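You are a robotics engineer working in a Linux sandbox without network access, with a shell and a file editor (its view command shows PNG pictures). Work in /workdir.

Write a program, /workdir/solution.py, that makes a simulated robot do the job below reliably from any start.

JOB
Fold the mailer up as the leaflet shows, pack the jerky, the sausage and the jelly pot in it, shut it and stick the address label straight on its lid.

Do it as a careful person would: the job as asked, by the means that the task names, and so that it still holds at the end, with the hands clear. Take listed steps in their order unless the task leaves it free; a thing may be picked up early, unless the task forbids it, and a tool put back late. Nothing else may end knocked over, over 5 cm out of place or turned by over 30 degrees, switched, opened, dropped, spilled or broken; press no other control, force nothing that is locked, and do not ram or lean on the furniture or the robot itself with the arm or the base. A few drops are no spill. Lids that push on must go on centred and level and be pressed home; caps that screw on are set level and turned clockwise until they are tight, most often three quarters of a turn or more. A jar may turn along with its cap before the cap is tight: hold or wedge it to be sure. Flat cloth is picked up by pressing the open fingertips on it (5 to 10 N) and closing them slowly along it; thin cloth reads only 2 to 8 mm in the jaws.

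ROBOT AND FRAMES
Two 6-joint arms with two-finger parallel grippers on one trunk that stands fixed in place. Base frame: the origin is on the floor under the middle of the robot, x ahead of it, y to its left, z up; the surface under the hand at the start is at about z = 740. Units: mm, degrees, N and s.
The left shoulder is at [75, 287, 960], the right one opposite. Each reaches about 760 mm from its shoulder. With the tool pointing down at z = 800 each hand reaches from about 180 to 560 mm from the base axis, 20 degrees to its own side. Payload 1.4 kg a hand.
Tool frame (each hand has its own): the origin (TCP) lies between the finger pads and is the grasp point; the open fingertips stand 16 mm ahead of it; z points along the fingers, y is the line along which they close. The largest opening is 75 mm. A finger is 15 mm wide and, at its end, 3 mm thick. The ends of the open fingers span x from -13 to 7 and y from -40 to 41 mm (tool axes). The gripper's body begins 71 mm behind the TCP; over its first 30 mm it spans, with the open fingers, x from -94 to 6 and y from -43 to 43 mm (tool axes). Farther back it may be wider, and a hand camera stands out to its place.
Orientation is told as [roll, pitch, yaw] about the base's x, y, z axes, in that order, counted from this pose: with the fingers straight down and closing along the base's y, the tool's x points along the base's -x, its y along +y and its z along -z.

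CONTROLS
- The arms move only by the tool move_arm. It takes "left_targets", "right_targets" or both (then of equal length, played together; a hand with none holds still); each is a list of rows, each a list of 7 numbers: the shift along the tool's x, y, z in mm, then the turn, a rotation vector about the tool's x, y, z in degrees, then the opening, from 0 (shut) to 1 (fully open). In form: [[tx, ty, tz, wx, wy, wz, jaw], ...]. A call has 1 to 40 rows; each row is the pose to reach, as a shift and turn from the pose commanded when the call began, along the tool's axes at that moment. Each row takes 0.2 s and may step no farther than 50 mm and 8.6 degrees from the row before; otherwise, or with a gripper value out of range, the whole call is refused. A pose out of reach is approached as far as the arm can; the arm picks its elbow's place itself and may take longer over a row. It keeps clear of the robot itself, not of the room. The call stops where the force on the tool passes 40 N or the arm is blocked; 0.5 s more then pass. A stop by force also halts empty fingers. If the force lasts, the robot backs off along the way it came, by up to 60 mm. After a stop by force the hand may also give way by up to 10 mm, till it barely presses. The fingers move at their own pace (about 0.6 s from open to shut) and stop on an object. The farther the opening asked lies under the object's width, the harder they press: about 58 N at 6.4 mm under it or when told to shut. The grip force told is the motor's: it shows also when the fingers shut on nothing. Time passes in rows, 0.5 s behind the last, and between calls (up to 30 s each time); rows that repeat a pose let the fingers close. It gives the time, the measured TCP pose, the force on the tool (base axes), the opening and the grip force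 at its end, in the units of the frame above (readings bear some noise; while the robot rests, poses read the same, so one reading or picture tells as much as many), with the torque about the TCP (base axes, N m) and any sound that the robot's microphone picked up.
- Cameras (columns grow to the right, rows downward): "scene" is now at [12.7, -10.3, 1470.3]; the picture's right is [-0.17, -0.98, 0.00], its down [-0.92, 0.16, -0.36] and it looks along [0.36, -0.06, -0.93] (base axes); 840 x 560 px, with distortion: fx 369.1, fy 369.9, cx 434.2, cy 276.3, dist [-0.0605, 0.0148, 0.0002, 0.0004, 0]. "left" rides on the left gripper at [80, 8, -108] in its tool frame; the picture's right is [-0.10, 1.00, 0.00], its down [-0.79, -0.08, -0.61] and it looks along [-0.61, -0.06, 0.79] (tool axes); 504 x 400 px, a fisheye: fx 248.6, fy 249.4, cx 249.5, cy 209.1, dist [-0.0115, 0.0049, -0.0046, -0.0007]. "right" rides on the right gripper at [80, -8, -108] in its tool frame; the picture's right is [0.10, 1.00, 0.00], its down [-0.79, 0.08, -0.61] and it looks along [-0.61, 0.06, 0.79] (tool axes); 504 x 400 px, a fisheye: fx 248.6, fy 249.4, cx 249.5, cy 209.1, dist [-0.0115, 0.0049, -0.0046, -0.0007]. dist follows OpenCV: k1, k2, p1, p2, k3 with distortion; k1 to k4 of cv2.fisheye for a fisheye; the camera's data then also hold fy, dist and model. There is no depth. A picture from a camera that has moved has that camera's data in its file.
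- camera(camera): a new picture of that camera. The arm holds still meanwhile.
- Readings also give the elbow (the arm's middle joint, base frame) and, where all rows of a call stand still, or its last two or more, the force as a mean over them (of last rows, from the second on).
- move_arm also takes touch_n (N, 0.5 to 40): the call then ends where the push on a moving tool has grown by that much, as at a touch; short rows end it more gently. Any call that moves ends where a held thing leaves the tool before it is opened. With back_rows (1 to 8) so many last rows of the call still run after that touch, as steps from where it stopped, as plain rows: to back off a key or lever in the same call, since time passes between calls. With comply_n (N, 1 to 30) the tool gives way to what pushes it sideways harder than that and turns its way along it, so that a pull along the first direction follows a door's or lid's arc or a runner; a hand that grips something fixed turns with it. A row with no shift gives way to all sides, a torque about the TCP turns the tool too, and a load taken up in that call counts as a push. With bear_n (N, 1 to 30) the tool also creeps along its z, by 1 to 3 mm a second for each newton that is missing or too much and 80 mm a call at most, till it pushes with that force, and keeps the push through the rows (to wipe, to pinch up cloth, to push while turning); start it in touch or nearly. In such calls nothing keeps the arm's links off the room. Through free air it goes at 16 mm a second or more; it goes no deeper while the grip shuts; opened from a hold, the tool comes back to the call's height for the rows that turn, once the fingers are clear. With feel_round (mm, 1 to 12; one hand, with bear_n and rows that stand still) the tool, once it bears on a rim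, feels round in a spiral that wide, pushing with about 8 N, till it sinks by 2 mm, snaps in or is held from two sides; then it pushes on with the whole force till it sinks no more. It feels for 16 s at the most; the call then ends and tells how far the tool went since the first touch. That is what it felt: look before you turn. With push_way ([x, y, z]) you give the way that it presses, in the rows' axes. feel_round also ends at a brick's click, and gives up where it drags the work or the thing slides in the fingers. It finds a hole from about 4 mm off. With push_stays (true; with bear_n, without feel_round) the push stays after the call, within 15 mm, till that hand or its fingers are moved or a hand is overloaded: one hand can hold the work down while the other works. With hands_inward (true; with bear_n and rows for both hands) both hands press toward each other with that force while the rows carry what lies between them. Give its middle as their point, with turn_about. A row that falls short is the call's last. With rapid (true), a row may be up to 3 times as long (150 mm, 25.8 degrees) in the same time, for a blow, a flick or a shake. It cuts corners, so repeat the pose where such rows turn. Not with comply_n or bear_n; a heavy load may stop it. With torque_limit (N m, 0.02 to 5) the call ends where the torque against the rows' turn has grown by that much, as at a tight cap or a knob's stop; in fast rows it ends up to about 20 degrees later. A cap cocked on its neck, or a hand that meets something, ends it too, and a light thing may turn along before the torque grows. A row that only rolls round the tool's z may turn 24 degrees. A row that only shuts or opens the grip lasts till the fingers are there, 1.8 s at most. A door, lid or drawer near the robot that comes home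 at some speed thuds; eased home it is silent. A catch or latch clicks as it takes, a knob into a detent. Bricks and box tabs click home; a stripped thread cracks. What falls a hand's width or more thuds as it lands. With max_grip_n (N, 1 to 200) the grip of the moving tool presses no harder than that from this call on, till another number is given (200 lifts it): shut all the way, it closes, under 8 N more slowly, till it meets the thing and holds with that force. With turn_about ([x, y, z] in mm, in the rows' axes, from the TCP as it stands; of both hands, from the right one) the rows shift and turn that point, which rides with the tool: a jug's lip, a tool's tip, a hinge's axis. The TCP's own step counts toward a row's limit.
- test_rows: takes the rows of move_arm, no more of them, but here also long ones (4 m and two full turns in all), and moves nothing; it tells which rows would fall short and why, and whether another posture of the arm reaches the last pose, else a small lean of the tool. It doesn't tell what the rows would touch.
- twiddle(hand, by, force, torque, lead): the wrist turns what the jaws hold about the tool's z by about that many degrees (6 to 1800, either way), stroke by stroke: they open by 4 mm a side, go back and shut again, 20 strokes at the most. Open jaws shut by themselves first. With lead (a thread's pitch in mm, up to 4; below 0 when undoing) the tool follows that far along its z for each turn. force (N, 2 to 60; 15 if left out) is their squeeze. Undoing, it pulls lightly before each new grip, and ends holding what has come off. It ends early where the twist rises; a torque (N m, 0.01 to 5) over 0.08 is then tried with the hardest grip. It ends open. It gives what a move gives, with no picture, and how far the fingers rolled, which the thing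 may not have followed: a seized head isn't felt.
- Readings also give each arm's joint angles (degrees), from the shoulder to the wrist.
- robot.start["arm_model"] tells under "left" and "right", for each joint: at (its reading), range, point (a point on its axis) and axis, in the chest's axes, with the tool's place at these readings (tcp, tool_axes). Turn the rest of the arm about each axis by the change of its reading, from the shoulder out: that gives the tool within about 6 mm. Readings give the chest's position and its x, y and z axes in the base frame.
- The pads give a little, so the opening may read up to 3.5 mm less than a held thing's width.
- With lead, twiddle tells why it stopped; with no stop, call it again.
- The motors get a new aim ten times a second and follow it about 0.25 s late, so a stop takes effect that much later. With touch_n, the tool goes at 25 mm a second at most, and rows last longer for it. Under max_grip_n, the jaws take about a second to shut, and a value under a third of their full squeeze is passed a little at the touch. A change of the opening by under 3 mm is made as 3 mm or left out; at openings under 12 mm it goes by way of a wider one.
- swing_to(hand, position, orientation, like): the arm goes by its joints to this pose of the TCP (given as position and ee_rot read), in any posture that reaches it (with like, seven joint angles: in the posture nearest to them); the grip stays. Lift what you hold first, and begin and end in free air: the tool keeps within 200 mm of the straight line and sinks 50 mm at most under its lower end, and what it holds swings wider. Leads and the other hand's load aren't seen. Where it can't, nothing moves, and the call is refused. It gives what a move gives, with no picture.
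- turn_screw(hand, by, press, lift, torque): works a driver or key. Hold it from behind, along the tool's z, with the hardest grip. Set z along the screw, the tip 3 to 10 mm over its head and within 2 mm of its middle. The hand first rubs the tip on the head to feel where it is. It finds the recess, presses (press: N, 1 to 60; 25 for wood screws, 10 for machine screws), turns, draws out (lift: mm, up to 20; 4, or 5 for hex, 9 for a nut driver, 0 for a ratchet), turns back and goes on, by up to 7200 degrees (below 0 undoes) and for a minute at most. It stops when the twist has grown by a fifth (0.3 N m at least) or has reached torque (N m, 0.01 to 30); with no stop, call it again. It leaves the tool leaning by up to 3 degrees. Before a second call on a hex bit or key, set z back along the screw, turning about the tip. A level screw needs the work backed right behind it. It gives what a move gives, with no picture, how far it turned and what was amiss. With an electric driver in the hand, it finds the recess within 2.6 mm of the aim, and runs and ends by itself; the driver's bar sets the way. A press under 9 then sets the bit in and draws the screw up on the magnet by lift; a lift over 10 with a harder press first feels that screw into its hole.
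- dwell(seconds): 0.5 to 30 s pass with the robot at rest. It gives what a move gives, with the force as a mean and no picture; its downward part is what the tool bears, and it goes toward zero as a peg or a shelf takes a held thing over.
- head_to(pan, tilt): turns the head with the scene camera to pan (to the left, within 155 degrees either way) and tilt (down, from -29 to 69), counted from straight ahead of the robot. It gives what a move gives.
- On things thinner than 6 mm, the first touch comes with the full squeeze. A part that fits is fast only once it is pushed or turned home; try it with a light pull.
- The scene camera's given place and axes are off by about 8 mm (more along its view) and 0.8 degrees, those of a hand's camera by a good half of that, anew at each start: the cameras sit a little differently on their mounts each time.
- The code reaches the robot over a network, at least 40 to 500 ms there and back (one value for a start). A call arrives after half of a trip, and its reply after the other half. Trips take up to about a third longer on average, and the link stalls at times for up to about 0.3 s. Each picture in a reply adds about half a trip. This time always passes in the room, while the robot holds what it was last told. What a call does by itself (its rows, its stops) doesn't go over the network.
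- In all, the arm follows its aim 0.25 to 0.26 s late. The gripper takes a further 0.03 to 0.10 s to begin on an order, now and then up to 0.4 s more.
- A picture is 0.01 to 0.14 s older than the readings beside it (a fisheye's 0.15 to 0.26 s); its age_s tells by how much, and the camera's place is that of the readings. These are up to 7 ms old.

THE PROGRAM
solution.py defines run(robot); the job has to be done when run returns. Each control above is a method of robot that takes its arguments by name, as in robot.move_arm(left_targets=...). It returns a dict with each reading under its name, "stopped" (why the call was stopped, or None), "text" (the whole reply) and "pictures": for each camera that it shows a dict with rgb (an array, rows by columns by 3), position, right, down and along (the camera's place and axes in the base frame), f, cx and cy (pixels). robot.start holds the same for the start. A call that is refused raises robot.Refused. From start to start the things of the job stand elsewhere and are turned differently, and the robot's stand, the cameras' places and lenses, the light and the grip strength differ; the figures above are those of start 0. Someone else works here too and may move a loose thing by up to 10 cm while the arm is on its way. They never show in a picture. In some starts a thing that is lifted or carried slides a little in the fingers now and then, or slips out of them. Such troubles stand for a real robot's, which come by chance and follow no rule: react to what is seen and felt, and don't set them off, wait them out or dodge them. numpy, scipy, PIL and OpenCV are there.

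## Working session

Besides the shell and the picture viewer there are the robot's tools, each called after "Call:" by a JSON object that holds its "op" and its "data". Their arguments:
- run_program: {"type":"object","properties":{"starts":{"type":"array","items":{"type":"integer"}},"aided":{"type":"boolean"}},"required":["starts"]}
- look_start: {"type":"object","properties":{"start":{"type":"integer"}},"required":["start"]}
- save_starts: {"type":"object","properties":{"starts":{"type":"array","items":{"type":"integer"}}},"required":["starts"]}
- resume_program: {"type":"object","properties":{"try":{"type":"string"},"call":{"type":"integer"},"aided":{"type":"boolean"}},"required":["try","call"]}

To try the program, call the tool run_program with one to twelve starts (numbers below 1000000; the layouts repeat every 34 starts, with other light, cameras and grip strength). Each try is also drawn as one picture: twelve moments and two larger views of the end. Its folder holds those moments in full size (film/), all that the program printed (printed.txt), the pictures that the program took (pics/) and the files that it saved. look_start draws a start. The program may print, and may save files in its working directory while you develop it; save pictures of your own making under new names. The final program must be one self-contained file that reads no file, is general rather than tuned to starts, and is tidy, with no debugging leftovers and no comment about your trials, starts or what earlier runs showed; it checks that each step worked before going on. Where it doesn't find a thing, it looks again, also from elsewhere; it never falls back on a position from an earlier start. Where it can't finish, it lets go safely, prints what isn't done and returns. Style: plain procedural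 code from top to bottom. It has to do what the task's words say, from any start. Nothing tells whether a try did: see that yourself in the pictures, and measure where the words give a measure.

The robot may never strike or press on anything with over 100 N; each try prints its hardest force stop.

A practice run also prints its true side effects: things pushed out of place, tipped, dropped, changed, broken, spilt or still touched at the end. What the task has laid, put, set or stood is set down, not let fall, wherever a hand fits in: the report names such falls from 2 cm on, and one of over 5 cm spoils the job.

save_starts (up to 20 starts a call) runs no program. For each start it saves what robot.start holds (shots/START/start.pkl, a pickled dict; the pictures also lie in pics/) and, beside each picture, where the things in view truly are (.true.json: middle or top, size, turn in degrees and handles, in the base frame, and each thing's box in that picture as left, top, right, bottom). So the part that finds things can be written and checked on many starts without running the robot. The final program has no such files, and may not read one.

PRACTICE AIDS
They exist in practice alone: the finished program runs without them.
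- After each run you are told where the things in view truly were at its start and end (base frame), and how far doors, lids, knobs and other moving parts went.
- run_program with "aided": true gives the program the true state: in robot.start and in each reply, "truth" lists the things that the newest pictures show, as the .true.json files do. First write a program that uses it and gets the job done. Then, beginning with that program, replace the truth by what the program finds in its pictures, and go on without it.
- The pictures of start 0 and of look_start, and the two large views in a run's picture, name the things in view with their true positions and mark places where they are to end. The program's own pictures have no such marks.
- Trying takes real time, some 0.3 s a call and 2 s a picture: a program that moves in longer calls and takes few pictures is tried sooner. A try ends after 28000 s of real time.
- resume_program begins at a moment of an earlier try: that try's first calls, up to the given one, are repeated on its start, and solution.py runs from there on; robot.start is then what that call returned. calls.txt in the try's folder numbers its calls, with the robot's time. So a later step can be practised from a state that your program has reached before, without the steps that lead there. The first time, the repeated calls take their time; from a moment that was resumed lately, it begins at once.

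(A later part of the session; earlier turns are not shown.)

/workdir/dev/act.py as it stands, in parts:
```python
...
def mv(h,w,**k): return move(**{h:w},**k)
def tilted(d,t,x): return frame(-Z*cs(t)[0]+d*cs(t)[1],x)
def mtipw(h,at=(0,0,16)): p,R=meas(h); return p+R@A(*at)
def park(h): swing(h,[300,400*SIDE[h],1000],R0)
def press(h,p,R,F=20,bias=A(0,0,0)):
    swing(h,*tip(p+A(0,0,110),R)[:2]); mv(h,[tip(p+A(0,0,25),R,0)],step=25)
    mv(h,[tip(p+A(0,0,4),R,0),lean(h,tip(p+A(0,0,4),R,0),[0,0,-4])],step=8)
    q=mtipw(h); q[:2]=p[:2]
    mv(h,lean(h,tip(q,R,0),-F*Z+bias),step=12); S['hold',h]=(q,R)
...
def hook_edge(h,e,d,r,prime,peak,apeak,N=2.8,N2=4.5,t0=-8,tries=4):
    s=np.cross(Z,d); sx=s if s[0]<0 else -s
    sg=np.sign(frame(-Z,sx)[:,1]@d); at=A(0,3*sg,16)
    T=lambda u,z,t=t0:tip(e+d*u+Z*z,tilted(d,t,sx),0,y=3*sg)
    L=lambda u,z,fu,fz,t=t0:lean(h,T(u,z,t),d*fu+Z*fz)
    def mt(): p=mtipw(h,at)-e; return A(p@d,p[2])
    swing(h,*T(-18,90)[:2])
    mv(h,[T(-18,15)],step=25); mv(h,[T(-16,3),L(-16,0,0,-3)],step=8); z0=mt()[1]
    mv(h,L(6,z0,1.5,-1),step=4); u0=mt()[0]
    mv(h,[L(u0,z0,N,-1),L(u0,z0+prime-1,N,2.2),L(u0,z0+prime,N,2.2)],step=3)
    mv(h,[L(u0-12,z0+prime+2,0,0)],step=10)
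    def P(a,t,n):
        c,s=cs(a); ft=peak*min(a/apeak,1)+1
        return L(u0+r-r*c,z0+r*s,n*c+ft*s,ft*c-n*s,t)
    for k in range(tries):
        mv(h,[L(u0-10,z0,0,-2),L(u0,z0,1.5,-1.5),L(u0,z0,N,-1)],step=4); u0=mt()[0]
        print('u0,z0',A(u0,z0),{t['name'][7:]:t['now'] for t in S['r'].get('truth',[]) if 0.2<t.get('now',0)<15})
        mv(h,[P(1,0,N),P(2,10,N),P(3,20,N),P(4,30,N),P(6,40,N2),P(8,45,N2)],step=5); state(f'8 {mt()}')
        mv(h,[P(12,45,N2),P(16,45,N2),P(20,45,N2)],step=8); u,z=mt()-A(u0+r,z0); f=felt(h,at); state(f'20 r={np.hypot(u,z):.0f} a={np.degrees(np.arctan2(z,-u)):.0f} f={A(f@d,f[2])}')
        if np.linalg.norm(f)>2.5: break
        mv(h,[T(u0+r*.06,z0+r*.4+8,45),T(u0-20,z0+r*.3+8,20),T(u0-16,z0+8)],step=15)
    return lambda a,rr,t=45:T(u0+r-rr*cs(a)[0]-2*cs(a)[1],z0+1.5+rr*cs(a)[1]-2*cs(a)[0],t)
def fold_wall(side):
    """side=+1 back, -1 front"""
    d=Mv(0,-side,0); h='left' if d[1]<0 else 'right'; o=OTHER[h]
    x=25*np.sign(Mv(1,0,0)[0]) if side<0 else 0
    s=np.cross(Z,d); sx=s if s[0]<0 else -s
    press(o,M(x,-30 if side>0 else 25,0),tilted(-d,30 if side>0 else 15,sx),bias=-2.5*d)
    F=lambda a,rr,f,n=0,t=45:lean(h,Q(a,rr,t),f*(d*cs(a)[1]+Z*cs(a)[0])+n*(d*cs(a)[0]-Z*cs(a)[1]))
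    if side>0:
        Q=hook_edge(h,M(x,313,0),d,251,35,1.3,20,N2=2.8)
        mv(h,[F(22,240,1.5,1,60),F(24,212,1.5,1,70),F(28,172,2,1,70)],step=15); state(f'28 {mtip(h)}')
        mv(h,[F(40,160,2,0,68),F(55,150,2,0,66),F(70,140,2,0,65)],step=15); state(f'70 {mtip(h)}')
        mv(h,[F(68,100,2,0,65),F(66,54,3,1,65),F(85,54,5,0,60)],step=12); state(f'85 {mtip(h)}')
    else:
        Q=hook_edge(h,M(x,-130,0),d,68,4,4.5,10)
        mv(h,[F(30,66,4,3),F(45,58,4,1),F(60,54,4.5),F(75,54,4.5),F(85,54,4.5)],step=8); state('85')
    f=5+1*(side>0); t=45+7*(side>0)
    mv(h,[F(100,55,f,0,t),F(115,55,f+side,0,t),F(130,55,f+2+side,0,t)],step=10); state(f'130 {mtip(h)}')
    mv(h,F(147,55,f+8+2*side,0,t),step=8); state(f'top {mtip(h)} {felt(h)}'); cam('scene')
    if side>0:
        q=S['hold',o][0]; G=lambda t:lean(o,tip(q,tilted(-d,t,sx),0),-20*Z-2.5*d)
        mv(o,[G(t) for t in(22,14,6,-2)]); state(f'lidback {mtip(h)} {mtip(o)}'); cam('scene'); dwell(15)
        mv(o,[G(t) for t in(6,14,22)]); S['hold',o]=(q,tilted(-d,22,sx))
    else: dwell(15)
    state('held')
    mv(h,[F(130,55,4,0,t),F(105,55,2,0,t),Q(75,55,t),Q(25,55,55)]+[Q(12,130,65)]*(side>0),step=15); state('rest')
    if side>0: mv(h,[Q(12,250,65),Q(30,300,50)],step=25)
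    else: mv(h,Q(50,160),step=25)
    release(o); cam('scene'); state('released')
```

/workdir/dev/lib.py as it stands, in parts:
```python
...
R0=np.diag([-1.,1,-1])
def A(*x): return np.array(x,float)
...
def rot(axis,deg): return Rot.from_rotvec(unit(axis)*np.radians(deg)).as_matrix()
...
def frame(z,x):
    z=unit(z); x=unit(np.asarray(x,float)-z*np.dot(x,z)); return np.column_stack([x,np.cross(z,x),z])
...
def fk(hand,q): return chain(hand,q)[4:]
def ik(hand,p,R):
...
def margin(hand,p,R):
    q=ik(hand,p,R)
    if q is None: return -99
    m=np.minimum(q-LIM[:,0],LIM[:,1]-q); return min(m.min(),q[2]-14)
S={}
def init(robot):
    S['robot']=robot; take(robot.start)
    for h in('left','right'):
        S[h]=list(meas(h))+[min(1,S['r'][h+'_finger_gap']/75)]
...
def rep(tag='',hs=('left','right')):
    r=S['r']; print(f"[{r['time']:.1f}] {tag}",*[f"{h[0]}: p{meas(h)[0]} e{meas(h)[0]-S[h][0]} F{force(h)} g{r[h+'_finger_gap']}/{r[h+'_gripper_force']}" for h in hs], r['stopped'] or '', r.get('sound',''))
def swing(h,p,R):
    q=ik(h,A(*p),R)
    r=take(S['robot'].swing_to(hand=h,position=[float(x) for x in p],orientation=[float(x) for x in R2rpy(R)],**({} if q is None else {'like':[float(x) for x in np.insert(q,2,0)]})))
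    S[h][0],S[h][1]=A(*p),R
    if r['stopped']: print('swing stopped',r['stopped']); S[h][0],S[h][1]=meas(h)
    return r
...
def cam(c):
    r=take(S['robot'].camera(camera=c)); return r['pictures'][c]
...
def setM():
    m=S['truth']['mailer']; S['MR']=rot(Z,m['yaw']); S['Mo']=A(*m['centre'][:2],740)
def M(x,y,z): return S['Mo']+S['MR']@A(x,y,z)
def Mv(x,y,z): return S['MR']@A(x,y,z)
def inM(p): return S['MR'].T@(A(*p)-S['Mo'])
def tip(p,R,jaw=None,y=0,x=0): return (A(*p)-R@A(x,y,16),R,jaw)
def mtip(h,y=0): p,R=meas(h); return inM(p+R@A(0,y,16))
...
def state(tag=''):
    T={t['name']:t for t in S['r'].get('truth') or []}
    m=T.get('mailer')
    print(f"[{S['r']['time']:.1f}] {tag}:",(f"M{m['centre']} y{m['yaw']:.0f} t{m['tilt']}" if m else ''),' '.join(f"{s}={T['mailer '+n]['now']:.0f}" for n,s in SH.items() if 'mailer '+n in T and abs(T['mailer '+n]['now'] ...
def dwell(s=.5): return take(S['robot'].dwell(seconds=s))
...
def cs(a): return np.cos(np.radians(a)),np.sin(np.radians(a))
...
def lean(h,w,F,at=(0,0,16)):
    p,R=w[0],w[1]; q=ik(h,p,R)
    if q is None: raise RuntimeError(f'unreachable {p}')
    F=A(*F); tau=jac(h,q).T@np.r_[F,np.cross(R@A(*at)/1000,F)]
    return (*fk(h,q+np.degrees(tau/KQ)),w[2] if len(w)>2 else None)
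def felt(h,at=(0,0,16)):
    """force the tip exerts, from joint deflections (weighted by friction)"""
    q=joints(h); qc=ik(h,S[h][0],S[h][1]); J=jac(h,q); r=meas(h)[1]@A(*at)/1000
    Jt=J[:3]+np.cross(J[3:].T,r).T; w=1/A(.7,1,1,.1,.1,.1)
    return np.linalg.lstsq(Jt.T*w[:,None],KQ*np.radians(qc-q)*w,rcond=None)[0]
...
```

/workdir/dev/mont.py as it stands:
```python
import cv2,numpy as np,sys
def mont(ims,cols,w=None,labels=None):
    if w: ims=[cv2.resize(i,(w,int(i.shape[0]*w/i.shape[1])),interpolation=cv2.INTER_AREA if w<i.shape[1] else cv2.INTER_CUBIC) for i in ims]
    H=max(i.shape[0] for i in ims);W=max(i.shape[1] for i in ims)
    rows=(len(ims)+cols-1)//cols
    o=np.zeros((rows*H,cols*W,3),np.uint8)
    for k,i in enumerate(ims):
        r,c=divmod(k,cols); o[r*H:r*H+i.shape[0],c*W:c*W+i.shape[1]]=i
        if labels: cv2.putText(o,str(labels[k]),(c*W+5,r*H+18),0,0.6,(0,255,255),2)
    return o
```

View /workdir/dev/a.png

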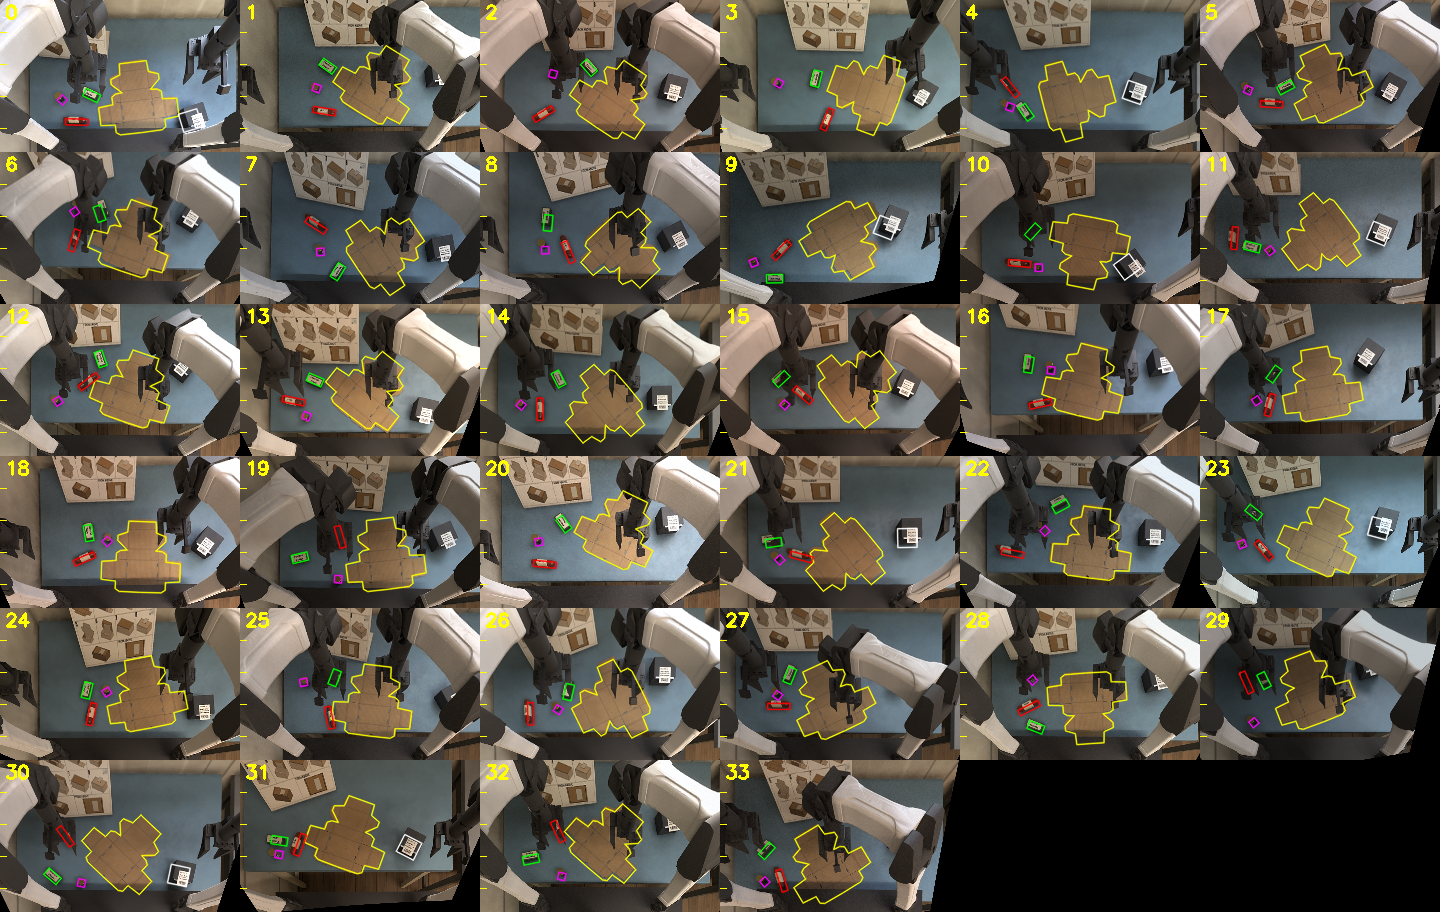

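```bash
cd /workdir; python3 - <<'E'
s=open('dev/act.py').read()
s=s.replace("press(o,M(x,-30 if side>0 else 25,0),tilted(-d,30 if side>0 else 15,sx),bias=-2.5*d)","press(o,M(x,-25 if side>0 else 25,0),tilted(-d,25 if side>0 else 30,sx),bias=-2.5*d)")
s=s.replace("swing(h,*tip(p+A(0,0,110),R)[:2]); mv(h,[tip(p+A(0,0,25),R,0)],step=25)","go(h,tip(p+A(0,0,110),R,0)); mv(h,[tip(p+A(0,0,25),R,0)],step=25)")
s=s.replace("swing(h,*T(-18,90)[:2])","go(h,T(-18,90))")
s=s.replace("for t in(22,14,6,-2)]); state(f'lidback {mtip(h)} {mtip(o)}'); cam('scene'); dwell(15)","for t in(18,11,4)]); state(f'lidback {mtip(h)} {mtip(o)}'); dwell(8)")
s=s.replace("mv(o,[G(t) for t in(6,14,22)]); S['hold',o]=(q,tilted(-d,22,sx))\n    else: dwell(15)","mv(o,[G(t) for t in(10,16)]); S['hold',o]=(q,tilted(-d,16,sx))\n    else: dwell(8)")
s=s.replace("state(f'top {mtip(h)} {felt(h)}'); cam('scene')","state(f'top {mtip(h)} {felt(h)}')")
s=s.replace("[Q(12,130,65)]*(side>0)","[Q(20,130,65)]*(side>0)").replace("mv(h,[Q(12,250,65),Q(30,300,50)],step=25)","mv(h,[Q(25,260,65),Q(35,310,45)],step=25)")
s=s.replace("def park(h): swing(h,[300,400*SIDE[h],1000],R0)",'''def go(h,w,high=0,step=45):
    """through joint space, the tip kept at or above `high`"""
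    q0=ik(h,S[h][0],S[h][1]); q1=ik(h,w[0],w[1]); rows=[]
    if q1 is None: raise RuntimeError('unreachable')
    z0=(S[h][0]+16*S[h][1][:,2])[2]; z1=(w[0]+16*w[1][:,2])[2]; high=max(high,min(z0,z1))
    n=max(2,int(np.abs(q1-q0).max()/6)+1)
    for f in np.linspace(0,1,n+1):
        p,R=fk(h,q0+(q1-q0)*f); rows.append((p+Z*max(0,high-(p+16*R[:,2])[2]),R))
    if high<=z0+.1: rows=rows[1:]
    return mv(h,rows+[w],step=step)
def park(h): go(h,(A(300,400*SIDE[h],1000),R0))''')
s+='''def turn_box(h,c,yaw=-90):
    """pinch the front wall and carry the box to c"""
    x=35*np.sign(Mv(1,0,0)[0]+.3*Mv(1,0,0)[1]*SIDE[h])
    a=(yaw-np.degrees(np.arctan2(*Mv(1,0,0)[1::-1]))+180)%360-180
    def pose(f,sg,z=42):
        Rm=rot(Z,a*f)@S['MR']; o=S['Mo']*(1-f)+A(*c,740)*f
        return tip(o+Rm@A(x,-63,z),frame(-Z,Rm@X*sg))[:2]
    sg=max((1,-1),key=lambda sg:min(margin(h,*pose(f,sg)) for f in(0,.5,1)))
    go(h,(*pose(0,sg,110),.6)); mv(h,(*pose(0,sg),.6),step=20); mv(h,(None,None,0),max_grip_n=30); rep('pinched',[h]); state()
    mv(h,[pose(f,sg) for f in np.linspace(0,1,13)[1:]],step=15); state('turned')
    mv(h,(None,None,.5),max_grip_n=200); mv(h,pose(1,sg,120),step=25)
'''
open('dev/act.py','w').write(s)
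E
cat > solution.py <<'E'
import sys; sys.path.insert(0,'/workdir/dev')
from act import *
def run(robot):
    init(robot); S['tolerant']=1
    park('left');park('right')
    cam('scene'); setM()
    fold_wall(-1); setM(); state()
    fold_wall(1); setM(); state()
    turn_box('left',(390,0)); park('left');park('right'); cam('scene'); setM(); state()
E
```

```text
(no output)
```

Call:
{"op": "run_program", "data": {"starts": [4], "aided": true}}

```text
start 4: the program ran to its end; ended at 134 s after 58 calls; force stops 0; side effects: none; picture: runs/034_start4/film.png
truly, at the start (base frame, mm): mailer middle [367.0, 103.0, 741.0], turned -165.0 degrees; jerky middle [301.0, 339.0, 750.0], turned 35.0 degrees; mailer inside top [368.0, 99.0, 743.0], turned -165.0 degrees; sausage middle [457.0, 437.0, 758.0], turned 39.0 degrees; jelly pot middle [333.0, 439.0, 759.0], turned 72.0 degrees; address label middle [386.0, -324.0, 815.0], turned -109.0 degrees; label feeder middle [425.0, -337.0, 777.0], turned -109.0 degrees; mailer front wall middle [343.0, 195.0, 741.0], turned to 0.0 degrees (shut 90.0, open 0.0); mailer left front ear middle [465.0, 226.0, 741.0], turned to -0.0 degrees (shut 90.0, open 0.0); mailer right front ear middle [223.0, 163.0, 741.0], turned to -0.0 degrees (shut 90.0, open 0.0); mailer tuck flap middle [438.0, -169.0, 741.0], turned to -0.0 degrees (shut 90.0, open 0.0); mailer right lid wing middle [304.0, -111.0, 741.0], turned to 0.0 degrees (shut 90.0, open 0.0); mailer left outer wall middle [499.0, 137.0, 741.0], turned to 0.0 degrees (shut 90.0, open 0.0); mailer right outer wall middle [236.0, 69.0, 741.0], turned to -0.0 degrees (shut 90.0, open 0.0); mailer left wall top middle [535.0, 146.0, 741.0],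 turned to 0.0 degrees (shut 90.0, open 0.0); mailer right wall top middle [200.0, 59.0, 741.0], turned to -0.0 degrees (shut 90.0, open 0.0)
truly, at the end (base frame, mm): mailer middle [361.0, 81.0, 741.0], turned -172.0 degrees; jerky middle [301.0, 339.0, 750.0], turned 35.0 degrees; mailer inside top [361.0, 77.0, 743.0], turned -172.0 degrees; sausage middle [457.0, 437.0, 758.0], turned 39.0 degrees; jelly pot middle [333.0, 439.0, 759.0], turned 72.0 degrees; address label middle [387.0, -324.0, 815.0], turned -109.0 degrees; label feeder middle [426.0, -338.0, 777.0], turned -109.0 degrees; mailer tuck flap middle [387.0, -99.0, 919.0], turned to -1.4 degrees (shut 90.0, open 0.0); mailer front wall middle [350.0, 156.0, 773.0], turned to 65.6 degrees (shut 90.0, open 0.0); mailer right front ear middle [226.0, 137.0, 772.0], turned to -0.9 degrees (shut 90.0, open 0.0); mailer left front ear middle [474.0, 174.0, 772.0], turned to -0.9 degrees (shut 90.0, open 0.0); mailer right lid wing middle [264.0, -55.0, 853.0], turned to 0.0 degrees (shut 90.0, open 0.0); mailer lid middle [378.0, -38.0, 852.0], turned to -26.6 degrees (shut 90.0, open 0.0); mailer right outer wall middle [227.0, 61.0, 742.0], turned to 0.0 degrees (shut 90.0, open 0.0); mailer left outer wall middle [495.0, 100.0, 742.0], turned to 0.1 degrees (shut 90.0, open 0.0); mailer right wall top middle [189.0, 56.0, 742.0], turned to -0.0 degrees (shut 90.0, open 0.0)
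truly, parts that move: mailer front wall turns from 90 (shut) to 0 (open) degrees: 0 at the start, 0 to 140.2 on the way, 65.6 at the end; mailer left front ear turns from 90 (shut) to 0 (open) degrees: -0 at the start, -10.8 to -0 on the way, -0.9 at the end; mailer right front ear turns from 90 (shut) to 0 (open) degrees: -0 at the start, -10.8 to -0 on the way, -0.9 at the end; mailer tuck flap turns from 90 (shut) to 0 (open) degrees: -0 at the start, -1.4 to 4.8 on the way, -1.4 at the end; mailer right lid wing turns from 90 (shut) to 0 (open) degrees: 0 at the start, 0 to 0 on the way, 0 at the end; mailer left outer wall turns from 90 (shut) to 0 (open) degrees: 0 at the start, 0 to 0.1 on the way, 0.1 at the end; mailer right outer wall turns from 90 (shut) to 0 (open) degrees: -0 at the start, -0 to -0 on the way, 0 at the end; mailer left wall top turns from 90 (shut) to 0 (open) degrees: 0 at the start, 0 to 0 on the way, -0 at the end
0 F=84
[35.5] 130 [-25.5 -24.   42.6]: M[367.0, 103.0, 741.0] y-165 t0 F=125
[37.0] top [-25.  -13.9  31.4] [ 1.5 -5.5 -9.5]: M[367.0, 103.0, 741.0] y-165 t0 F=139 lfe=-8 rfe=-8
[45.6] held: M[367.0, 103.0, 741.0] y-165 t0 F=140 lfe=-11 rfe=-11
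[48.5] rest: M[367.0, 103.0, 741.0] y-165 t0 F=83 lfe=-1 rfe=-1
[52.9] released: M[367.0, 103.0, 741.0] y-165 t0 F=83 lfe=-1 rfe=-1
[52.9] : M[367.0, 103.0, 741.0] y-165 t0 F=83 lfe=-1 rfe=-1
u0,z0 [ 0.6 -0.4] {'tuck flap': 0.8}
[80.4] 8 [ 7.  40.3]: M[367.0, 103.0, 741.0] y-165 t0 F=61 B=4 lfe=-1 rfe=-1 lid=6 tf=2
[83.1] 20 r=248 a=21 f=[2.4 1. ]: M[367.0, 103.0, 742.0] y-165 t0 F=61 B=12 lfe=-1 rfe=-1 lid=10 tf=3
[85.1] 28 [ -1.  213.8  80.7]: M[367.0, 103.0, 742.0] y-165 t0 F=61 B=19 lfe=-1 rfe=-1 lid=14 tf=5
[87.5] 70 [  0.5 112.  130.1]: M[367.0, 103.0, 742.0] y-165 t0 F=61 B=65 lfe=-1 rfe=-1 lid=9 tf=-1
[90.4] 85 [ 1.3 69.1 48.3]: M[367.0, 103.0, 742.0] y-165 t0 F=61 B=82 lfe=-1 rfe=-1
[92.5] 130 [ 6.2 28.7 41.2]: M[367.0, 103.0, 741.0] y-165 t0 F=61 B=130 lfe=-1 rfe=-1 lid=-11
[94.5] top [ 6.8 21.2 31.4] [ -2.   10.3 -14.3]: M[367.0, 103.0, 741.0] y-165 t0 F=61 B=141 lfe=-1 rfe=-1 lbe=-12 rbe=-12 lid=-26
[95.7] lidback [ 6.7 20.7 30.9] [ -3.3 -32.1  -0.5]: M[367.0, 103.0, 741.0] y-165 t0 F=66 B=142 lfe=-1 rfe=-1 lbe=-16 rbe=-16 lid=-50
[105.5] held: M[367.0, 103.0, 741.0] y-165 t0 F=66 B=144 lfe=-1 rfe=-1 lbe=-21 rbe=-21 lid=-39
[110.0] rest: M[367.0, 103.0, 741.0] y-165 t0 F=66 B=78 lfe=-1 rfe=-1 lid=-26 tf=-1
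   * right hand out of reach, approached as far as the arm can row 6 (row 6: joint 4 at its end (1 is at the shoulder); short by 24.0 mm and 0.0 degrees)
   stopped: None
[114.2] released: M[367.0, 103.0, 741.0] y-165 t0 F=66 B=78 lfe=-1 rfe=-1 rbe=-8 lid=-26 tf=-1
[114.2] : M[367.0, 103.0, 741.0] y-165 t0 F=66 B=78 lfe=-1 rfe=-1 rbe=-8 lid=-26 tf=-1
[119.9] pinched l: p[385.4 173.5 800.5] e[0.9 0.6 2.5] F[-1.2  0.2  1.3] g0.0/24.8  
[119.9] : M[361.0, 80.0, 741.0] y-172 t0 F=52 B=75 lfe=-1 rfe=-1 lid=-27 tf=-1
   * left hand out of reach, approached as far as the arm can row 12 (row 12: joint 6 at its end (1 is at the shoulder); short by 5.0 mm and 2.0 degrees)
   stopped: None
[122.9] turned: M[361.0, 81.0, 741.0] y-172 t0 F=66 B=74 rfe=-1 rbe=-8 lid=-27 tf=-1
   * left hand out of reach, approached as far as the arm can row 1 (row 1: joint 6 at its end (1 is at the shoulder); short by 17.0 mm and 2.0 degrees)
   stopped: None
[133.3] : M[361.0, 81.0, 741.0] y-172 t0 F=66 lfe=-1 rfe=-1 lid=-27 tf=-1
```

```bash
cd /workdir
python3 - <<'E'
s=open('dev/act.py').read()
s=s.replace("M(x,-25 if side>0 else 25,0),tilted(-d,25 if side>0 else 30,sx)","M(x,-24 if side>0 else 25,0),tilted(-d,10 if side>0 else 30,sx)")
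i=s.index("    if side>0:\n        q=S['hold',o]"); j=s.index("    state('held')")
s=s[:i]+"    dwell(8)\n"+s[j:]
s=s.replace("mv(h,[Q(25,260,65),Q(35,310,45)],step=25)","mv(h,[Q(22,260,62),Q(25,300,45)],step=25)")
s=s[:s.index('def turn_box')]+'''def turn_box(h,c,yaw=-90):
    """pinch the front wall and carry the box toward c"""
    x=35*np.sign(Mv(1,0,0)[1]*SIDE[h]-.5*Mv(1,0,0)[0])
    a=(yaw-np.degrees(np.arctan2(*Mv(1,0,0)[1::-1]))+180)%360-180
    def pose(f,sg,z=38,y=-63):
        Rm=rot(Z,a*f)@S['MR']; o=S['Mo']*(1-f)+A(*c,740)*f
        return tip(o+Rm@A(x,y,z),frame(-Z,Rm@X*sg))[:2]
    fs=np.linspace(0,1,13)
    def reach(sg): return next((i for i,f in enumerate(fs) if min(margin(h,*pose(f,sg)),margin(h,*pose(f,sg,110)))<5),len(fs))
    sg=max((1,-1),key=reach); n=reach(sg); print('turn',a,n)
    go(h,(*pose(0,sg,110,-70),.8)); mv(h,[pose(0,sg,50,-70),pose(0,sg)],step=20); mv(h,(None,None,0),max_grip_n=30); rep('pinched',[h]); state()
    mv(h,[pose(f,sg) for f in fs[1:n]],step=15); state('turned')
    mv(h,(None,None,.6),max_grip_n=200); mv(h,pose(fs[n-1],sg,110),step=25)
'''
open('dev/act.py','w').write(s)
E
cat > solution.py <<'E'
import sys; sys.path.insert(0,'/workdir/dev')
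from act import *
def run(robot):
    init(robot); S['tolerant']=1
    park('left');park('right')
    cam('scene'); setM()
    fold_wall(-1); setM(); state()
    fold_wall(1); setM(); state(); park('right')
    turn_box('left',(390,0)); park('left'); cam('scene'); setM(); state()
    turn_box('right',(390,0)); park('right'); cam('scene'); setM(); state()
E
```

```text
(no output)
```

Call:
{"op": "run_program", "data": {"starts": [4], "aided": true}}

```text
start 4: the program ran to its end; ended at 163 s after 68 calls; force stops 0; side effects: none; picture: runs/035_start4/film.png
truly, at the start (base frame, mm): mailer middle [367.0, 103.0, 741.0], turned -165.0 degrees; jerky middle [301.0, 339.0, 750.0], turned 35.0 degrees; mailer inside top [368.0, 99.0, 743.0], turned -165.0 degrees; sausage middle [457.0, 437.0, 758.0], turned 39.0 degrees; jelly pot middle [333.0, 439.0, 759.0], turned 72.0 degrees; address label middle [386.0, -324.0, 815.0], turned -109.0 degrees; label feeder middle [425.0, -337.0, 777.0], turned -109.0 degrees; mailer front wall middle [343.0, 195.0, 741.0], turned to 0.0 degrees (shut 90.0, open 0.0); mailer left front ear middle [465.0, 226.0, 741.0], turned to -0.0 degrees (shut 90.0, open 0.0); mailer right front ear middle [223.0, 163.0, 741.0], turned to -0.0 degrees (shut 90.0, open 0.0); mailer tuck flap middle [438.0, -169.0, 741.0], turned to -0.0 degrees (shut 90.0, open 0.0); mailer right lid wing middle [304.0, -111.0, 741.0], turned to 0.0 degrees (shut 90.0, open 0.0); mailer left outer wall middle [499.0, 137.0, 741.0], turned to 0.0 degrees (shut 90.0, open 0.0); mailer right outer wall middle [236.0, 69.0, 741.0], turned to -0.0 degrees (shut 90.0, open 0.0); mailer left wall top middle [535.0, 146.0, 741.0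], turned to 0.0 degrees (shut 90.0, open 0.0); mailer right wall top middle [200.0, 59.0, 741.0], turned to -0.0 degrees (shut 90.0, open 0.0)
truly, at the end (base frame, mm): mailer middle [384.0, 6.0, 741.0], turned -90.0 degrees; jerky middle [301.0, 339.0, 750.0], turned 35.0 degrees; mailer inside top [388.0, 6.0, 743.0], turned -90.0 degrees; sausage middle [457.0, 437.0, 758.0], turned 39.0 degrees; jelly pot middle [333.0, 439.0, 759.0], turned 72.0 degrees; address label middle [387.0, -324.0, 815.0], turned -110.0 degrees; label feeder middle [426.0, -338.0, 777.0], turned -110.0 degrees; mailer left inner wall middle [382.0, 217.0, 742.0], turned to 0.0 degrees (shut 90.0, open 0.0); mailer right inner wall middle [386.0, -205.0, 742.0], turned to -0.0 degrees (shut 90.0, open 0.0); mailer left wall top middle [383.0, 179.0, 742.0], turned to 0.0 degrees (shut 90.0, open 0.0); mailer left front ear middle [317.0, 131.0, 774.0], turned to -0.9 degrees (shut 90.0, open 0.0); mailer right wall top middle [385.0, -167.0, 742.0], turned to 0.0 degrees (shut 90.0, open 0.0); mailer right front ear middle [319.0, -120.0, 774.0], turned to -0.9 degrees (shut 90.0, open 0.0); mailer left outer wall middle [383.0, 141.0, 742.0], turned to 0.1 degrees (shut 90.0, open 0.0); mailer left lid wing middle [513.0, 122.0, 848.0], turned to 1.2 degrees (shut 90.0, open 0.0); mailer left back ear middle [457.0, 132.0, 772.0], turned to -1.2 degrees (shut 90.0, open 0.0)
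truly, parts that move: mailer front wall turns from 90 (shut) to 0 (open) degrees: 0 at the start, 0 to 140.7 on the way, 83.1 at the end; mailer left front ear turns from 90 (shut) to 0 (open) degrees: -0 at the start, -12 to -0 on the way, -0.9 at the end; mailer right front ear turns from 90 (shut) to 0 (open) degrees: -0 at the start, -12 to -0 on the way, -0.9 at the end; mailer tuck flap turns from 90 (shut) to 0 (open) degrees: -0 at the start, -1.4 to 4.8 on the way, -1.4 at the end; mailer right lid wing turns from 90 (shut) to 0 (open) degrees: 0 at the start, 0 to 1.3 on the way, 1.2 at the end; mailer left outer wall turns from 90 (shut) to 0 (open) degrees: 0 at the start, 0 to 0.2 on the way, 0.1 at the end; mailer right outer wall turns from 90 (shut) to 0 (open) degrees: -0 at the start, -0 to -0 on the way, 0 at the end; mailer left wall top turns from 90 (shut) to 0 (open) degrees: 0 at the start, 0 to 0 on the way, 0 at the end
y-165 t0 F=141 lfe=-12 rfe=-12
[48.4] rest: M[367.0, 103.0, 741.0] y-165 t0 F=83 lfe=-1 rfe=-1
[52.9] released: M[367.0, 103.0, 741.0] y-165 t0 F=83 lfe=-1 rfe=-1
[52.9] : M[367.0, 103.0, 741.0] y-165 t0 F=83 lfe=-1 rfe=-1
u0,z0 [ 0.6 -0.5] {'tuck flap': 0.8}
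[80.5] 8 [ 7.5 40.6]: M[367.0, 103.0, 741.0] y-165 t0 F=80 B=4 lfe=-1 rfe=-1 lid=6 tf=2
[83.1] 20 r=248 a=21 f=[2.2 1. ]: M[367.0, 103.0, 741.0] y-165 t0 F=80 B=11 lfe=-1 rfe=-1 lid=10 tf=3
u0,z0 [ 1.  -0.5] {'tuck flap': 0.4, 'back wall': 0.4, 'left lid wing': 1.4}
[92.1] 8 [ 7.3 40.4]: M[368.0, 103.0, 741.0] y-165 t0 F=80 B=4 lfe=-1 rfe=-1 lid=6 tf=1
[94.5] 20 r=248 a=20 f=[2.5 0.7]: M[368.0, 103.0, 741.0] y-165 t0 F=80 B=11 lfe=-1 rfe=-1 lid=10 tf=3
[96.6] 28 [  1.5 212.9  81.1]: M[368.0, 103.0, 741.0] y-165 t0 F=80 B=20 lfe=-1 rfe=-1 lid=14 lw=1 rw=1 tf=5
[99.0] 70 [ -0.3 111.8 128.7]: M[368.0, 103.0, 741.0] y-165 t0 F=80 B=65 lfe=-1 rfe=-1 lid=9 lw=1 rw=1 tf=-1
[101.9] 85 [ 2.3 67.6 47.8]: M[368.0, 103.0, 741.0] y-165 t0 F=80 B=83 lfe=-1 rfe=-1 lw=1 rw=1
[104.0] 130 [ 1.7 33.5 43.8]: M[368.0, 103.0, 741.0] y-165 t0 F=80 B=123 lfe=-1 rfe=-1 lid=-20 lw=1 rw=1
[106.0] top [ 1.6 22.2 32. ] [ -2.3  10.7 -14.2]: M[368.0, 103.0, 741.0] y-165 t0 F=80 B=140 lfe=-1 rfe=-1 lbe=-10 rbe=-10 lid=-43 lw=1 rw=1
[114.6] held: M[368.0, 103.0, 741.0] y-165 t0 F=80 B=141 lfe=-1 rfe=-1 lbe=-13 rbe=-13 lid=-45 lw=1 rw=1
[119.1] rest: M[368.0, 103.0, 741.0] y-165 t0 F=80 B=76 lfe=-1 rfe=-1 lid=-23 lw=1 rw=1 tf=-1
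   * right hand out of reach, approached as far as the arm can row 6 (row 6: joint 4 at its end (1 is at the shoulder); short by 12.0 mm and 0.0 degrees)
   stopped: None
[123.4] released: M[368.0, 103.0, 741.0] y-165 t0 F=80 B=76 lfe=-1 rfe=-1 rbe=-1 lid=-23 rw=1 tf=-1
[123.4] : M[368.0, 103.0, 741.0] y-165 t0 F=80 B=76 lfe=-1 rfe=-1 rbe=-1 lid=-23 rw=1 tf=-1
turn 75.0 9
[133.0] pinched l: p[318.  153.7 794.3] e[ 0.1 -1.1  0.3] F[-1.   0.   0.8] g2.3/31.4  
[133.0] : M[368.0, 107.0, 742.0] y-164 t0 F=88 B=74 lfe=-1 rfe=-1 rbe=-1 lid=-23
[136.6] turned: M[382.0, 44.0, 742.0] y-114 t0 F=91 B=72 lfe=-1 rfe=-1 rbe=-1 lid=-23
[144.7] : M[382.0, 44.0, 741.0] y-114 t0 F=83 lfe=-1 rbe=-1 rw=1
turn 24.0 13
[153.8] pinched r: p[308.7  37.3 794.1] e[-1.5 -0.4  0.1] F[-0.1  1.8  0.6] g2.3/31.3  
[153.8] : M[375.0, 47.0, 742.0] y-114 t0 F=90 B=71 lfe=-1 rfe=-1 rbe=-1 lid=-23
[156.8] turned: M[384.0, 6.0, 741.0] y-90 t0 F=89 B=68 lfe=-1 rfe=-1 rbe=-1 lid=-24
[162.8] : M[384.0, 6.0, 741.0] y-90 t0 lfe=-1 rfe=-1 lbe=-1 lw=1
```

```bash
cd /workdir; cat >> dev/act.py <<'E'
def hold_floor(s):
    o='left' if s>0 else 'right'
    press(o,M(-40*s,-8,0),tilted(Mv(s,0,0),20,Mv(0,-1,0)),bias=Mv(2*s,0,0))
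def fold_ears(s):
    h='right' if s>0 else 'left'; R=tilted(Mv(-s,0,0),20,Mv(-s,-.3,0))
    def E(e,a,f=0,z=28,r=48):
        c,n=cs(a); return lean(h,tip(M(s*(97.5+r*c),e*(66-r*n),z),R,0),f*Mv(-s*n,-e*c,0))
    for e in(1,-1):
        go(h,E(e,-35,0,110,55)); mv(h,E(e,-35,0,28,55),step=20); state('ear0')
        mv(h,[E(e,0,2),E(e,20,3),E(e,45,3),E(e,70,3)],step=10); state(f'ear70 {mtip(h)}')
        mv(h,[E(e,a,2.5) for a in(95,120,140,155)],step=10); state(f'ear155 {mtip(h)}'); cam('scene'); dwell(2)
        mv(h,[E(e,130,1),E(e,100),E(e,70),E(e,45)],step=15); mv(h,E(e,45,0,110),step=25); state('ear rest')
def fold_side(s):
    h='right' if s>0 else 'left'; d=Mv(-s,0,0); sx=Mv(0,-1,0); y=-8
    Q=hook_edge(h,M(246*s,y,0),d,145,20,1.8,20,N2=2.8)
    F=lambda a,rr,f,n=0,t=45:lean(h,Q(a,rr,t),f*(d*cs(a)[1]+Z*cs(a)[0])+n*(d*cs(a)[0]-Z*cs(a)[1]))
    mv(h,[F(30,138,1.5,1,50),F(45,125,1.5,0,50),F(60,122,2)],step=12); state(f'60 {mtip(h)}')
    mv(h,[F(75,122,2.5),F(90,122,3)],step=12); state(f'90 {mtip(h)}'); cam('scene')
    u=inM(Q(90,122)[0]+Q(90,122)[1]@A(0,0,16))[0]*s-104.4; print('shift',u)
    def G(b,t,f,r=52):
        c,n=cs(b); return lean(h,tip(M(s*(u+100+r*c+4*n),y,70+r*n-2*c),tilted(d,t,sx),0),f*(d*n+Z*c))
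    mv(h,[G(105,42,4),G(120,36,4),G(135,30,4)],step=10); state(f'135 {mtip(h)}')
    mv(h,[G(150,20,4),G(165,10,4),G(185,0,4)],step=10); state(f'185 {mtip(h)}'); cam('scene')
    def H(b,outer,f):
        c,n=cs(b); inner=96+50*c; w=min(75,outer-inner)
        return lean(h,tip(M(s*(u+inner+w/2),y,70+50*n),tilted(d,0,sx),w/75),f*Z*c)
    mv(h,[H(185,o,4) for o in(60,75,90,105,120)],step=10); state(f'open {mtip(h)}')
    mv(h,[H(200,118,4),H(215,112,4),H(230,106,4)],step=6); state(f'230 {mtip(h)}'); cam('scene')
    mv(h,[H(245,104,4),H(260,103,4)],step=6); state(f'260 {mtip(h)}'); rep('',[h])
    mv(h,(H(268,103,0)[0],None,0)); state(f'squeezed {mtip(h)}'); rep('',[h]); cam('scene'); cam(h)
    mv(h,(None,None,.5)); state('open'); mv(h,(S[h][0]+Z*90,),step=20); state('up'); cam('scene')
E
cat > solution.py <<'E'
import sys; sys.path.insert(0,'/workdir/dev')
from act import *
def run(robot):
    init(robot); S['tolerant']=1
    cam('scene'); setM()
    hold_floor(1); fold_ears(1); fold_side(1)
E
```

```text
(no output)
```

Call:
{"op": "resume_program", "data": {"try": "runs/035_start4", "call": 68, "aided": true}}

```text
start 4: the program ran to its end; ended at 282 s after 59 calls; force stops 0; side effects: parcel box is still touched; picture: runs/036_start4/film.png
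truly, at the start (base frame, mm): mailer middle [367.0, 103.0, 741.0], turned -165.0 degrees; jerky middle [301.0, 339.0, 750.0], turned 35.0 degrees; mailer inside top [368.0, 99.0, 743.0], turned -165.0 degrees; sausage middle [457.0, 437.0, 758.0], turned 39.0 degrees; jelly pot middle [333.0, 439.0, 759.0], turned 72.0 degrees; address label middle [386.0, -324.0, 815.0], turned -109.0 degrees; label feeder middle [425.0, -337.0, 777.0], turned -109.0 degrees; mailer front wall middle [343.0, 195.0, 741.0], turned to 0.0 degrees (shut 90.0, open 0.0); mailer left front ear middle [465.0, 226.0, 741.0], turned to -0.0 degrees (shut 90.0, open 0.0); mailer right front ear middle [223.0, 163.0, 741.0], turned to -0.0 degrees (shut 90.0, open 0.0); mailer tuck flap middle [438.0, -169.0, 741.0], turned to -0.0 degrees (shut 90.0, open 0.0); mailer right lid wing middle [304.0, -111.0, 741.0], turned to 0.0 degrees (shut 90.0, open 0.0); mailer left outer wall middle [499.0, 137.0, 741.0], turned to 0.0 degrees (shut 90.0, open 0.0); mailer right outer wall middle [236.0, 69.0, 741.0], turned to -0.0 degrees (shut 90.0, open 0.0); mailer left wall top middle [535.0, 146.0, 741.0], turned to 0.0 degrees (shut 90.0, open 0.0); mailer right wall top middle [200.0, 59.0, 741.0], turned to -0.0 degrees (shut 90.0, open 0.0)
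truly, at the end (base frame, mm): mailer middle [396.0, 6.0, 741.0], turned -83.0 degrees; jerky middle [301.0, 339.0, 750.0], turned 35.0 degrees; mailer inside top [400.0, 6.0, 743.0], turned -83.0 degrees; sausage middle [457.0, 437.0, 758.0], turned 39.0 degrees; jelly pot middle [333.0, 439.0, 759.0], turned 72.0 degrees; address label middle [387.0, -324.0, 815.0], turned -110.0 degrees; mailer front wall middle [331.0, -2.0, 775.0], turned to 83.0 degrees (shut 90.0, open 0.0); mailer left outer wall middle [381.0, 140.0, 742.0], turned to 0.6 degrees (shut 90.0, open 0.0); mailer left front ear middle [316.0, 122.0, 774.0], turned to -0.9 degrees (shut 90.0, open 0.0); mailer back wall middle [472.0, 14.0, 773.0], turned to 65.1 degrees (shut 90.0, open 0.0); mailer left back ear middle [457.0, 139.0, 771.0], turned to -1.1 degrees (shut 90.0, open 0.0); mailer left wall top middle [376.0, 178.0, 742.0], turned to -0.0 degrees (shut 90.0, open 0.0); mailer right front ear middle [350.0, -125.0, 775.0], turned to 9.2 degrees (shut 90.0, open 0.0); mailer left inner wall middle [372.0, 215.0, 743.0], turned to -0.0 degrees (shut 90.0, open 0.0); mailer lid middle [531.0, 21.0, 844.0], turned to -23.3 degrees (shut 90.0, open 0.0); mailer right back ear middle [473.0, -108.0, 777.0], turned to 28.3 degrees (shut 90.0, open 0.0)
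truly, parts that move: mailer front wall turns from 90 (shut) to 0 (open) degrees: 0 at the start, 0 to 140.7 on the way, 83 at the end; mailer left front ear turns from 90 (shut) to 0 (open) degrees: -0 at the start, -12 to -0 on the way, -0.9 at the end; mailer right front ear turns from 90 (shut) to 0 (open) degrees: -0 at the start, -12 to 23 on the way, 9.2 at the end; mailer tuck flap turns from 90 (shut) to 0 (open) degrees: -0 at the start, -1.4 to 4.8 on the way, -1.4 at the end; mailer right lid wing turns from 90 (shut) to 0 (open) degrees: 0 at the start, 0 to 1.3 on the way, 1.2 at the end; mailer left outer wall turns from 90 (shut) to 0 (open) degrees: 0 at the start, 0 to 0.7 on the way, 0.6 at the end; mailer right outer wall turns from 90 (shut) to 0 (open) degrees: -0 at the start, -2.1 to -0 on the way, 0 at the end; mailer left wall top turns from 90 (shut) to 0 (open) degrees: 0 at the start, 0 to 0 on the way, -0 at the end
 y-83 t0 F=83 B=66 lfe=-1 rfe=9 lbe=-1
[239.2] 20 r=135 a=27 f=[-1.5  0.1]: M[396.0, 6.0, 741.0] y-83 t0 F=83 B=66 lfe=-1 rfe=9 lbe=-1
u0,z0 [56.2  4.8] {'right front ear': 9.2, 'left outer wall': 0.6}
[247.5] 8 [73.5 40.5]: M[396.0, 6.0, 741.0] y-83 t0 F=83 B=66 lfe=-1 rfe=9 lbe=-1
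[249.3] 20 r=138 a=27 f=[-0.1 -0.1]: M[396.0, 6.0, 741.0] y-83 t0 F=83 B=66 lfe=-1 rfe=9 lbe=-1
u0,z0 [72.7  4.8] {'right front ear': 9.2, 'left outer wall': 0.6}
[257.9] 8 [86.8 37.6]: M[396.0, 6.0, 741.0] y-83 t0 F=83 B=66 lfe=-1 rfe=9 lbe=-1 rbe=28
[259.8] 20 r=137 a=26 f=[-0.7  0.8]: M[396.0, 6.0, 741.0] y-83 t0 F=83 B=66 lfe=-1 rfe=9 lbe=-1 rbe=28
[265.8] 60 [ 86.6  -9.8 115.2]: M[396.0, 6.0, 741.0] y-83 t0 F=83 B=66 lfe=-1 rfe=9 lbe=-1 rbe=28
[267.7] 90 [ 22.5  -8.2 135.6]: M[396.0, 6.0, 741.0] y-83 t0 F=83 B=66 lfe=-1 rfe=9 lbe=-1 rbe=28 lid=-23
shift -71.92896490776383
[269.7] 135 [-11.8  -9.4 106.6]: M[396.0, 6.0, 741.0] y-83 t0 F=83 B=66 lfe=-1 rfe=9 lbe=-1 rbe=28 lid=-23
   * right hand out of reach, approached as far as the arm can row 5 (row 5: the arm would meet the other arm; short by 11.0 mm and 7.0 degrees)
   stopped: None
[271.3] 185 [-21.7  -9.1  80.6]: M[396.0, 6.0, 741.0] y-83 t0 F=83 B=66 lfe=-1 rfe=9 lbe=-1 rbe=28 lid=-23
   * right hand out of reach, approached as far as the arm can row 1 (row 1: the arm would meet the other arm; short by 10.0 mm and 4.0 degrees)
   stopped: None
[272.9] open [-21.8  -8.8  80.1]: M[396.0, 6.0, 741.0] y-83 t0 F=83 B=66 lfe=-1 rfe=9 lbe=-1 rbe=28 lid=-23
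   * the right forearm leant on something, up to 5 N 
[276.1] 230 [11.4 -2.8 36.8]: M[396.0, 6.0, 741.0] y-83 t0 F=83 B=65 lfe=-1 rfe=9 lbe=-1 rbe=28
   * right hand out of reach, approached as far as the arm can row 1 (row 1: the arm would meet the other arm; short by 3.0 mm and 0.0 degrees)
   stopped: None
[277.7] 260 [15.2 -6.3 31.3]: M[396.0, 6.0, 741.0] y-83 t0 F=83 B=65 lfe=-1 rfe=9 lbe=-1 rbe=28
[277.7]  r: p[377.4  -9.1 787.3] e[0. 0. 0.] F[-3.3 -2.8  1.7] g29.7/0.1  
   * right hand out of reach, approached as far as the arm can row 1 (row 1: the arm would meet the other arm; short by 16.0 mm and 0.0 degrees)
   stopped: None
[278.5] squeezed [18.  -9.1 24.1]: M[396.0, 6.0, 741.0] y-83 t0 F=83 B=65 lfe=-1 rfe=9 lbe=-1 rbe=28
[278.5]  r: p[374.8 -11.8 780.1] e[0. 0. 0.] F[-1.6 -1.5 -0.1] g0.0/39.5  
[279.9] open: M[396.0, 6.0, 741.0] y-83 t0 F=83 B=65 lfe=-1 rfe=9 lbe=-1 rbe=28
[281.5] up: M[396.0, 6.0, 741.0] y-83 t0 F=83 B=65 lfe=-1 rfe=9 lbe=-1 rbe=28 lid=-23
```

```bash
cd /workdir; head -32 runs/036_start4/printed.txt | cut -c1-220; python3 dev/v.py -f -n 12 -k 4 -w 450 --crop 0,0,2000,2000
```

```text
[178.4] ear0: M[384.0, 6.0, 741.0] y-90 t0 F=83 B=67 lfe=-1 lbe=-1 rbe=-1 rw=1
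[181.6] ear70 [101.5  13.2  32.8]: M[384.0, 6.0, 741.0] y-90 t0 F=83 B=67 lfe=-1 rfe=-1 lbe=-1 rbe=28
[184.2] ear155 [46.5 63.7 39. ]: M[384.0, 6.0, 741.0] y-90 t0 F=83 B=67 lfe=-1 lbe=-1 rbe=28 lid=-24 rw=1
[191.1] ear rest: M[384.0, 6.0, 741.0] y-90 t0 F=83 B=67 lfe=-1 rfe=-1 lbe=-1 rbe=28 rw=1
[194.8] ear0: M[384.0, 6.0, 741.0] y-90 t0 F=83 B=67 lfe=-1 rfe=-1 lbe=-1
[198.1] ear70 [119.6 -46.3  27.3]: M[385.0, 7.0, 742.0] y-89 t1 F=100 B=67 lfe=-1 rfe=23 lbe=-1 rbe=28 Ro=-2 Rt=2
[200.8] ear155 [ 64.7 -74.2  20.8]: M[386.0, 8.0, 742.0] y-88 t0 F=100 B=67 lfe=-1 rfe=21 lbe=-1 rbe=28 Lo=1 Ro=-2 Rt=2
[207.6] ear rest: M[396.0, 6.0, 741.0] y-83 t0 F=83 B=66 lfe=-1 rfe=9 lbe=-1 Rt=1
u0,z0 [27.8  4.8] {'left outer wall': 0.6, 'right front ear': 9.2}
[227.3] 8 [51.6 54.2]: M[396.0, 6.0, 741.0] y-83 t0 F=83 B=66 lfe=-1 rfe=9 lbe=-1
[229.1] 20 r=135 a=28 f=[-1.9  0.6]: M[396.0, 6.0, 741.0] y-83 t0 F=83 B=66 lfe=-1 rfe=9 lbe=-1
u0,z0 [42.1  4.8] {'right front ear': 9.2, 'left outer wall': 0.6}
[237.4] 8 [65.3 50.5]: M[396.0, 6.0, 741.0] y-83 t0 F=83 B=66 lfe=-1 rfe=9 lbe=-1
[239.2] 20 r=135 a=27 f=[-1.5  0.1]: M[396.0, 6.0, 741.0] y-83 t0 F=83 B=66 lfe=-1 rfe=9 lbe=-1
u0,z0 [56.2  4.8] {'right front ear': 9.2, 'left outer wall': 0.6}
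[247.5] 8 [73.5 40.5]: M[396.0, 6.0, 741.0] y-83 t0 F=83 B=66 lfe=-1 rfe=9 lbe=-1
[249.3] 20 r=138 a=27 f=[-0.1 -0.1]: M[396.0, 6.0, 741.0] y-83 t0 F=83 B=66 lfe=-1 rfe=9 lbe=-1
u0,z0 [72.7  4.8] {'right front ear': 9.2, 'left outer wall': 0.6}
[257.9] 8 [86.8 37.6]: M[396.0, 6.0, 741.0] y-83 t0 F=83 B=66 lfe=-1 rfe=9 lbe=-1 rbe=28
[259.8] 20 r=137 a=26 f=[-0.7  0.8]: M[396.0, 6.0, 741.0] y-83 t0 F=83 B=66 lfe=-1 rfe=9 lbe=-1 rbe=28
[265.8] 60 [ 86.6  -9.8 115.2]: M[396.0, 6.0, 741.0] y-83 t0 F=83 B=66 lfe=-1 rfe=9 lbe=-1 rbe=28
[267.7] 90 [ 22.5  -8.2 135.6]: M[396.0, 6.0, 741.0] y-83 t0 F=83 B=66 lfe=-1 rfe=9 lbe=-1 rbe=28 lid=-23
shift -71.92896490776383
[269.7] 135 [-11.8  -9.4 106.6]: M[396.0, 6.0, 741.0] y-83 t0 F=83 B=66 lfe=-1 rfe=9 lbe=-1 rbe=28 lid=-23
   * right hand out of reach, approached as far as the arm can row 5 (row 5: the arm would meet the other arm; short by 11.0 mm and 7.0 degrees)
   stopped: None
[271.3] 185 [-21.7  -9.1  80.6]: M[396.0, 6.0, 741.0] y-83 t0 F=83 B=66 lfe=-1 rfe=9 lbe=-1 rbe=28 lid=-23
   * right hand out of reach, approached as far as the arm can row 1 (row 1: the arm would meet the other arm; short by 10.0 mm and 4.0 degrees)
   stopped: None
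[272.9] open [-21.8  -8.8  80.1]: M[396.0, 6.0, 741.0] y-83 t0 F=83 B=66 lfe=-1 rfe=9 lbe=-1 rbe=28 lid=-23
   * the right forearm leant on something, up to 5 N 
[276.1] 230 [11.4 -2.8 36.8]: M[396.0, 6.0, 741.0] y-83 t0 F=83 B=65 lfe=-1 rfe=9 lbe=-1 rbe=28
/workdir/runs/036_start4 000s 0124s 0246s 0372s 0495s 05128s 06154s 07172s 08201s 09252s 10271s 11282s
```

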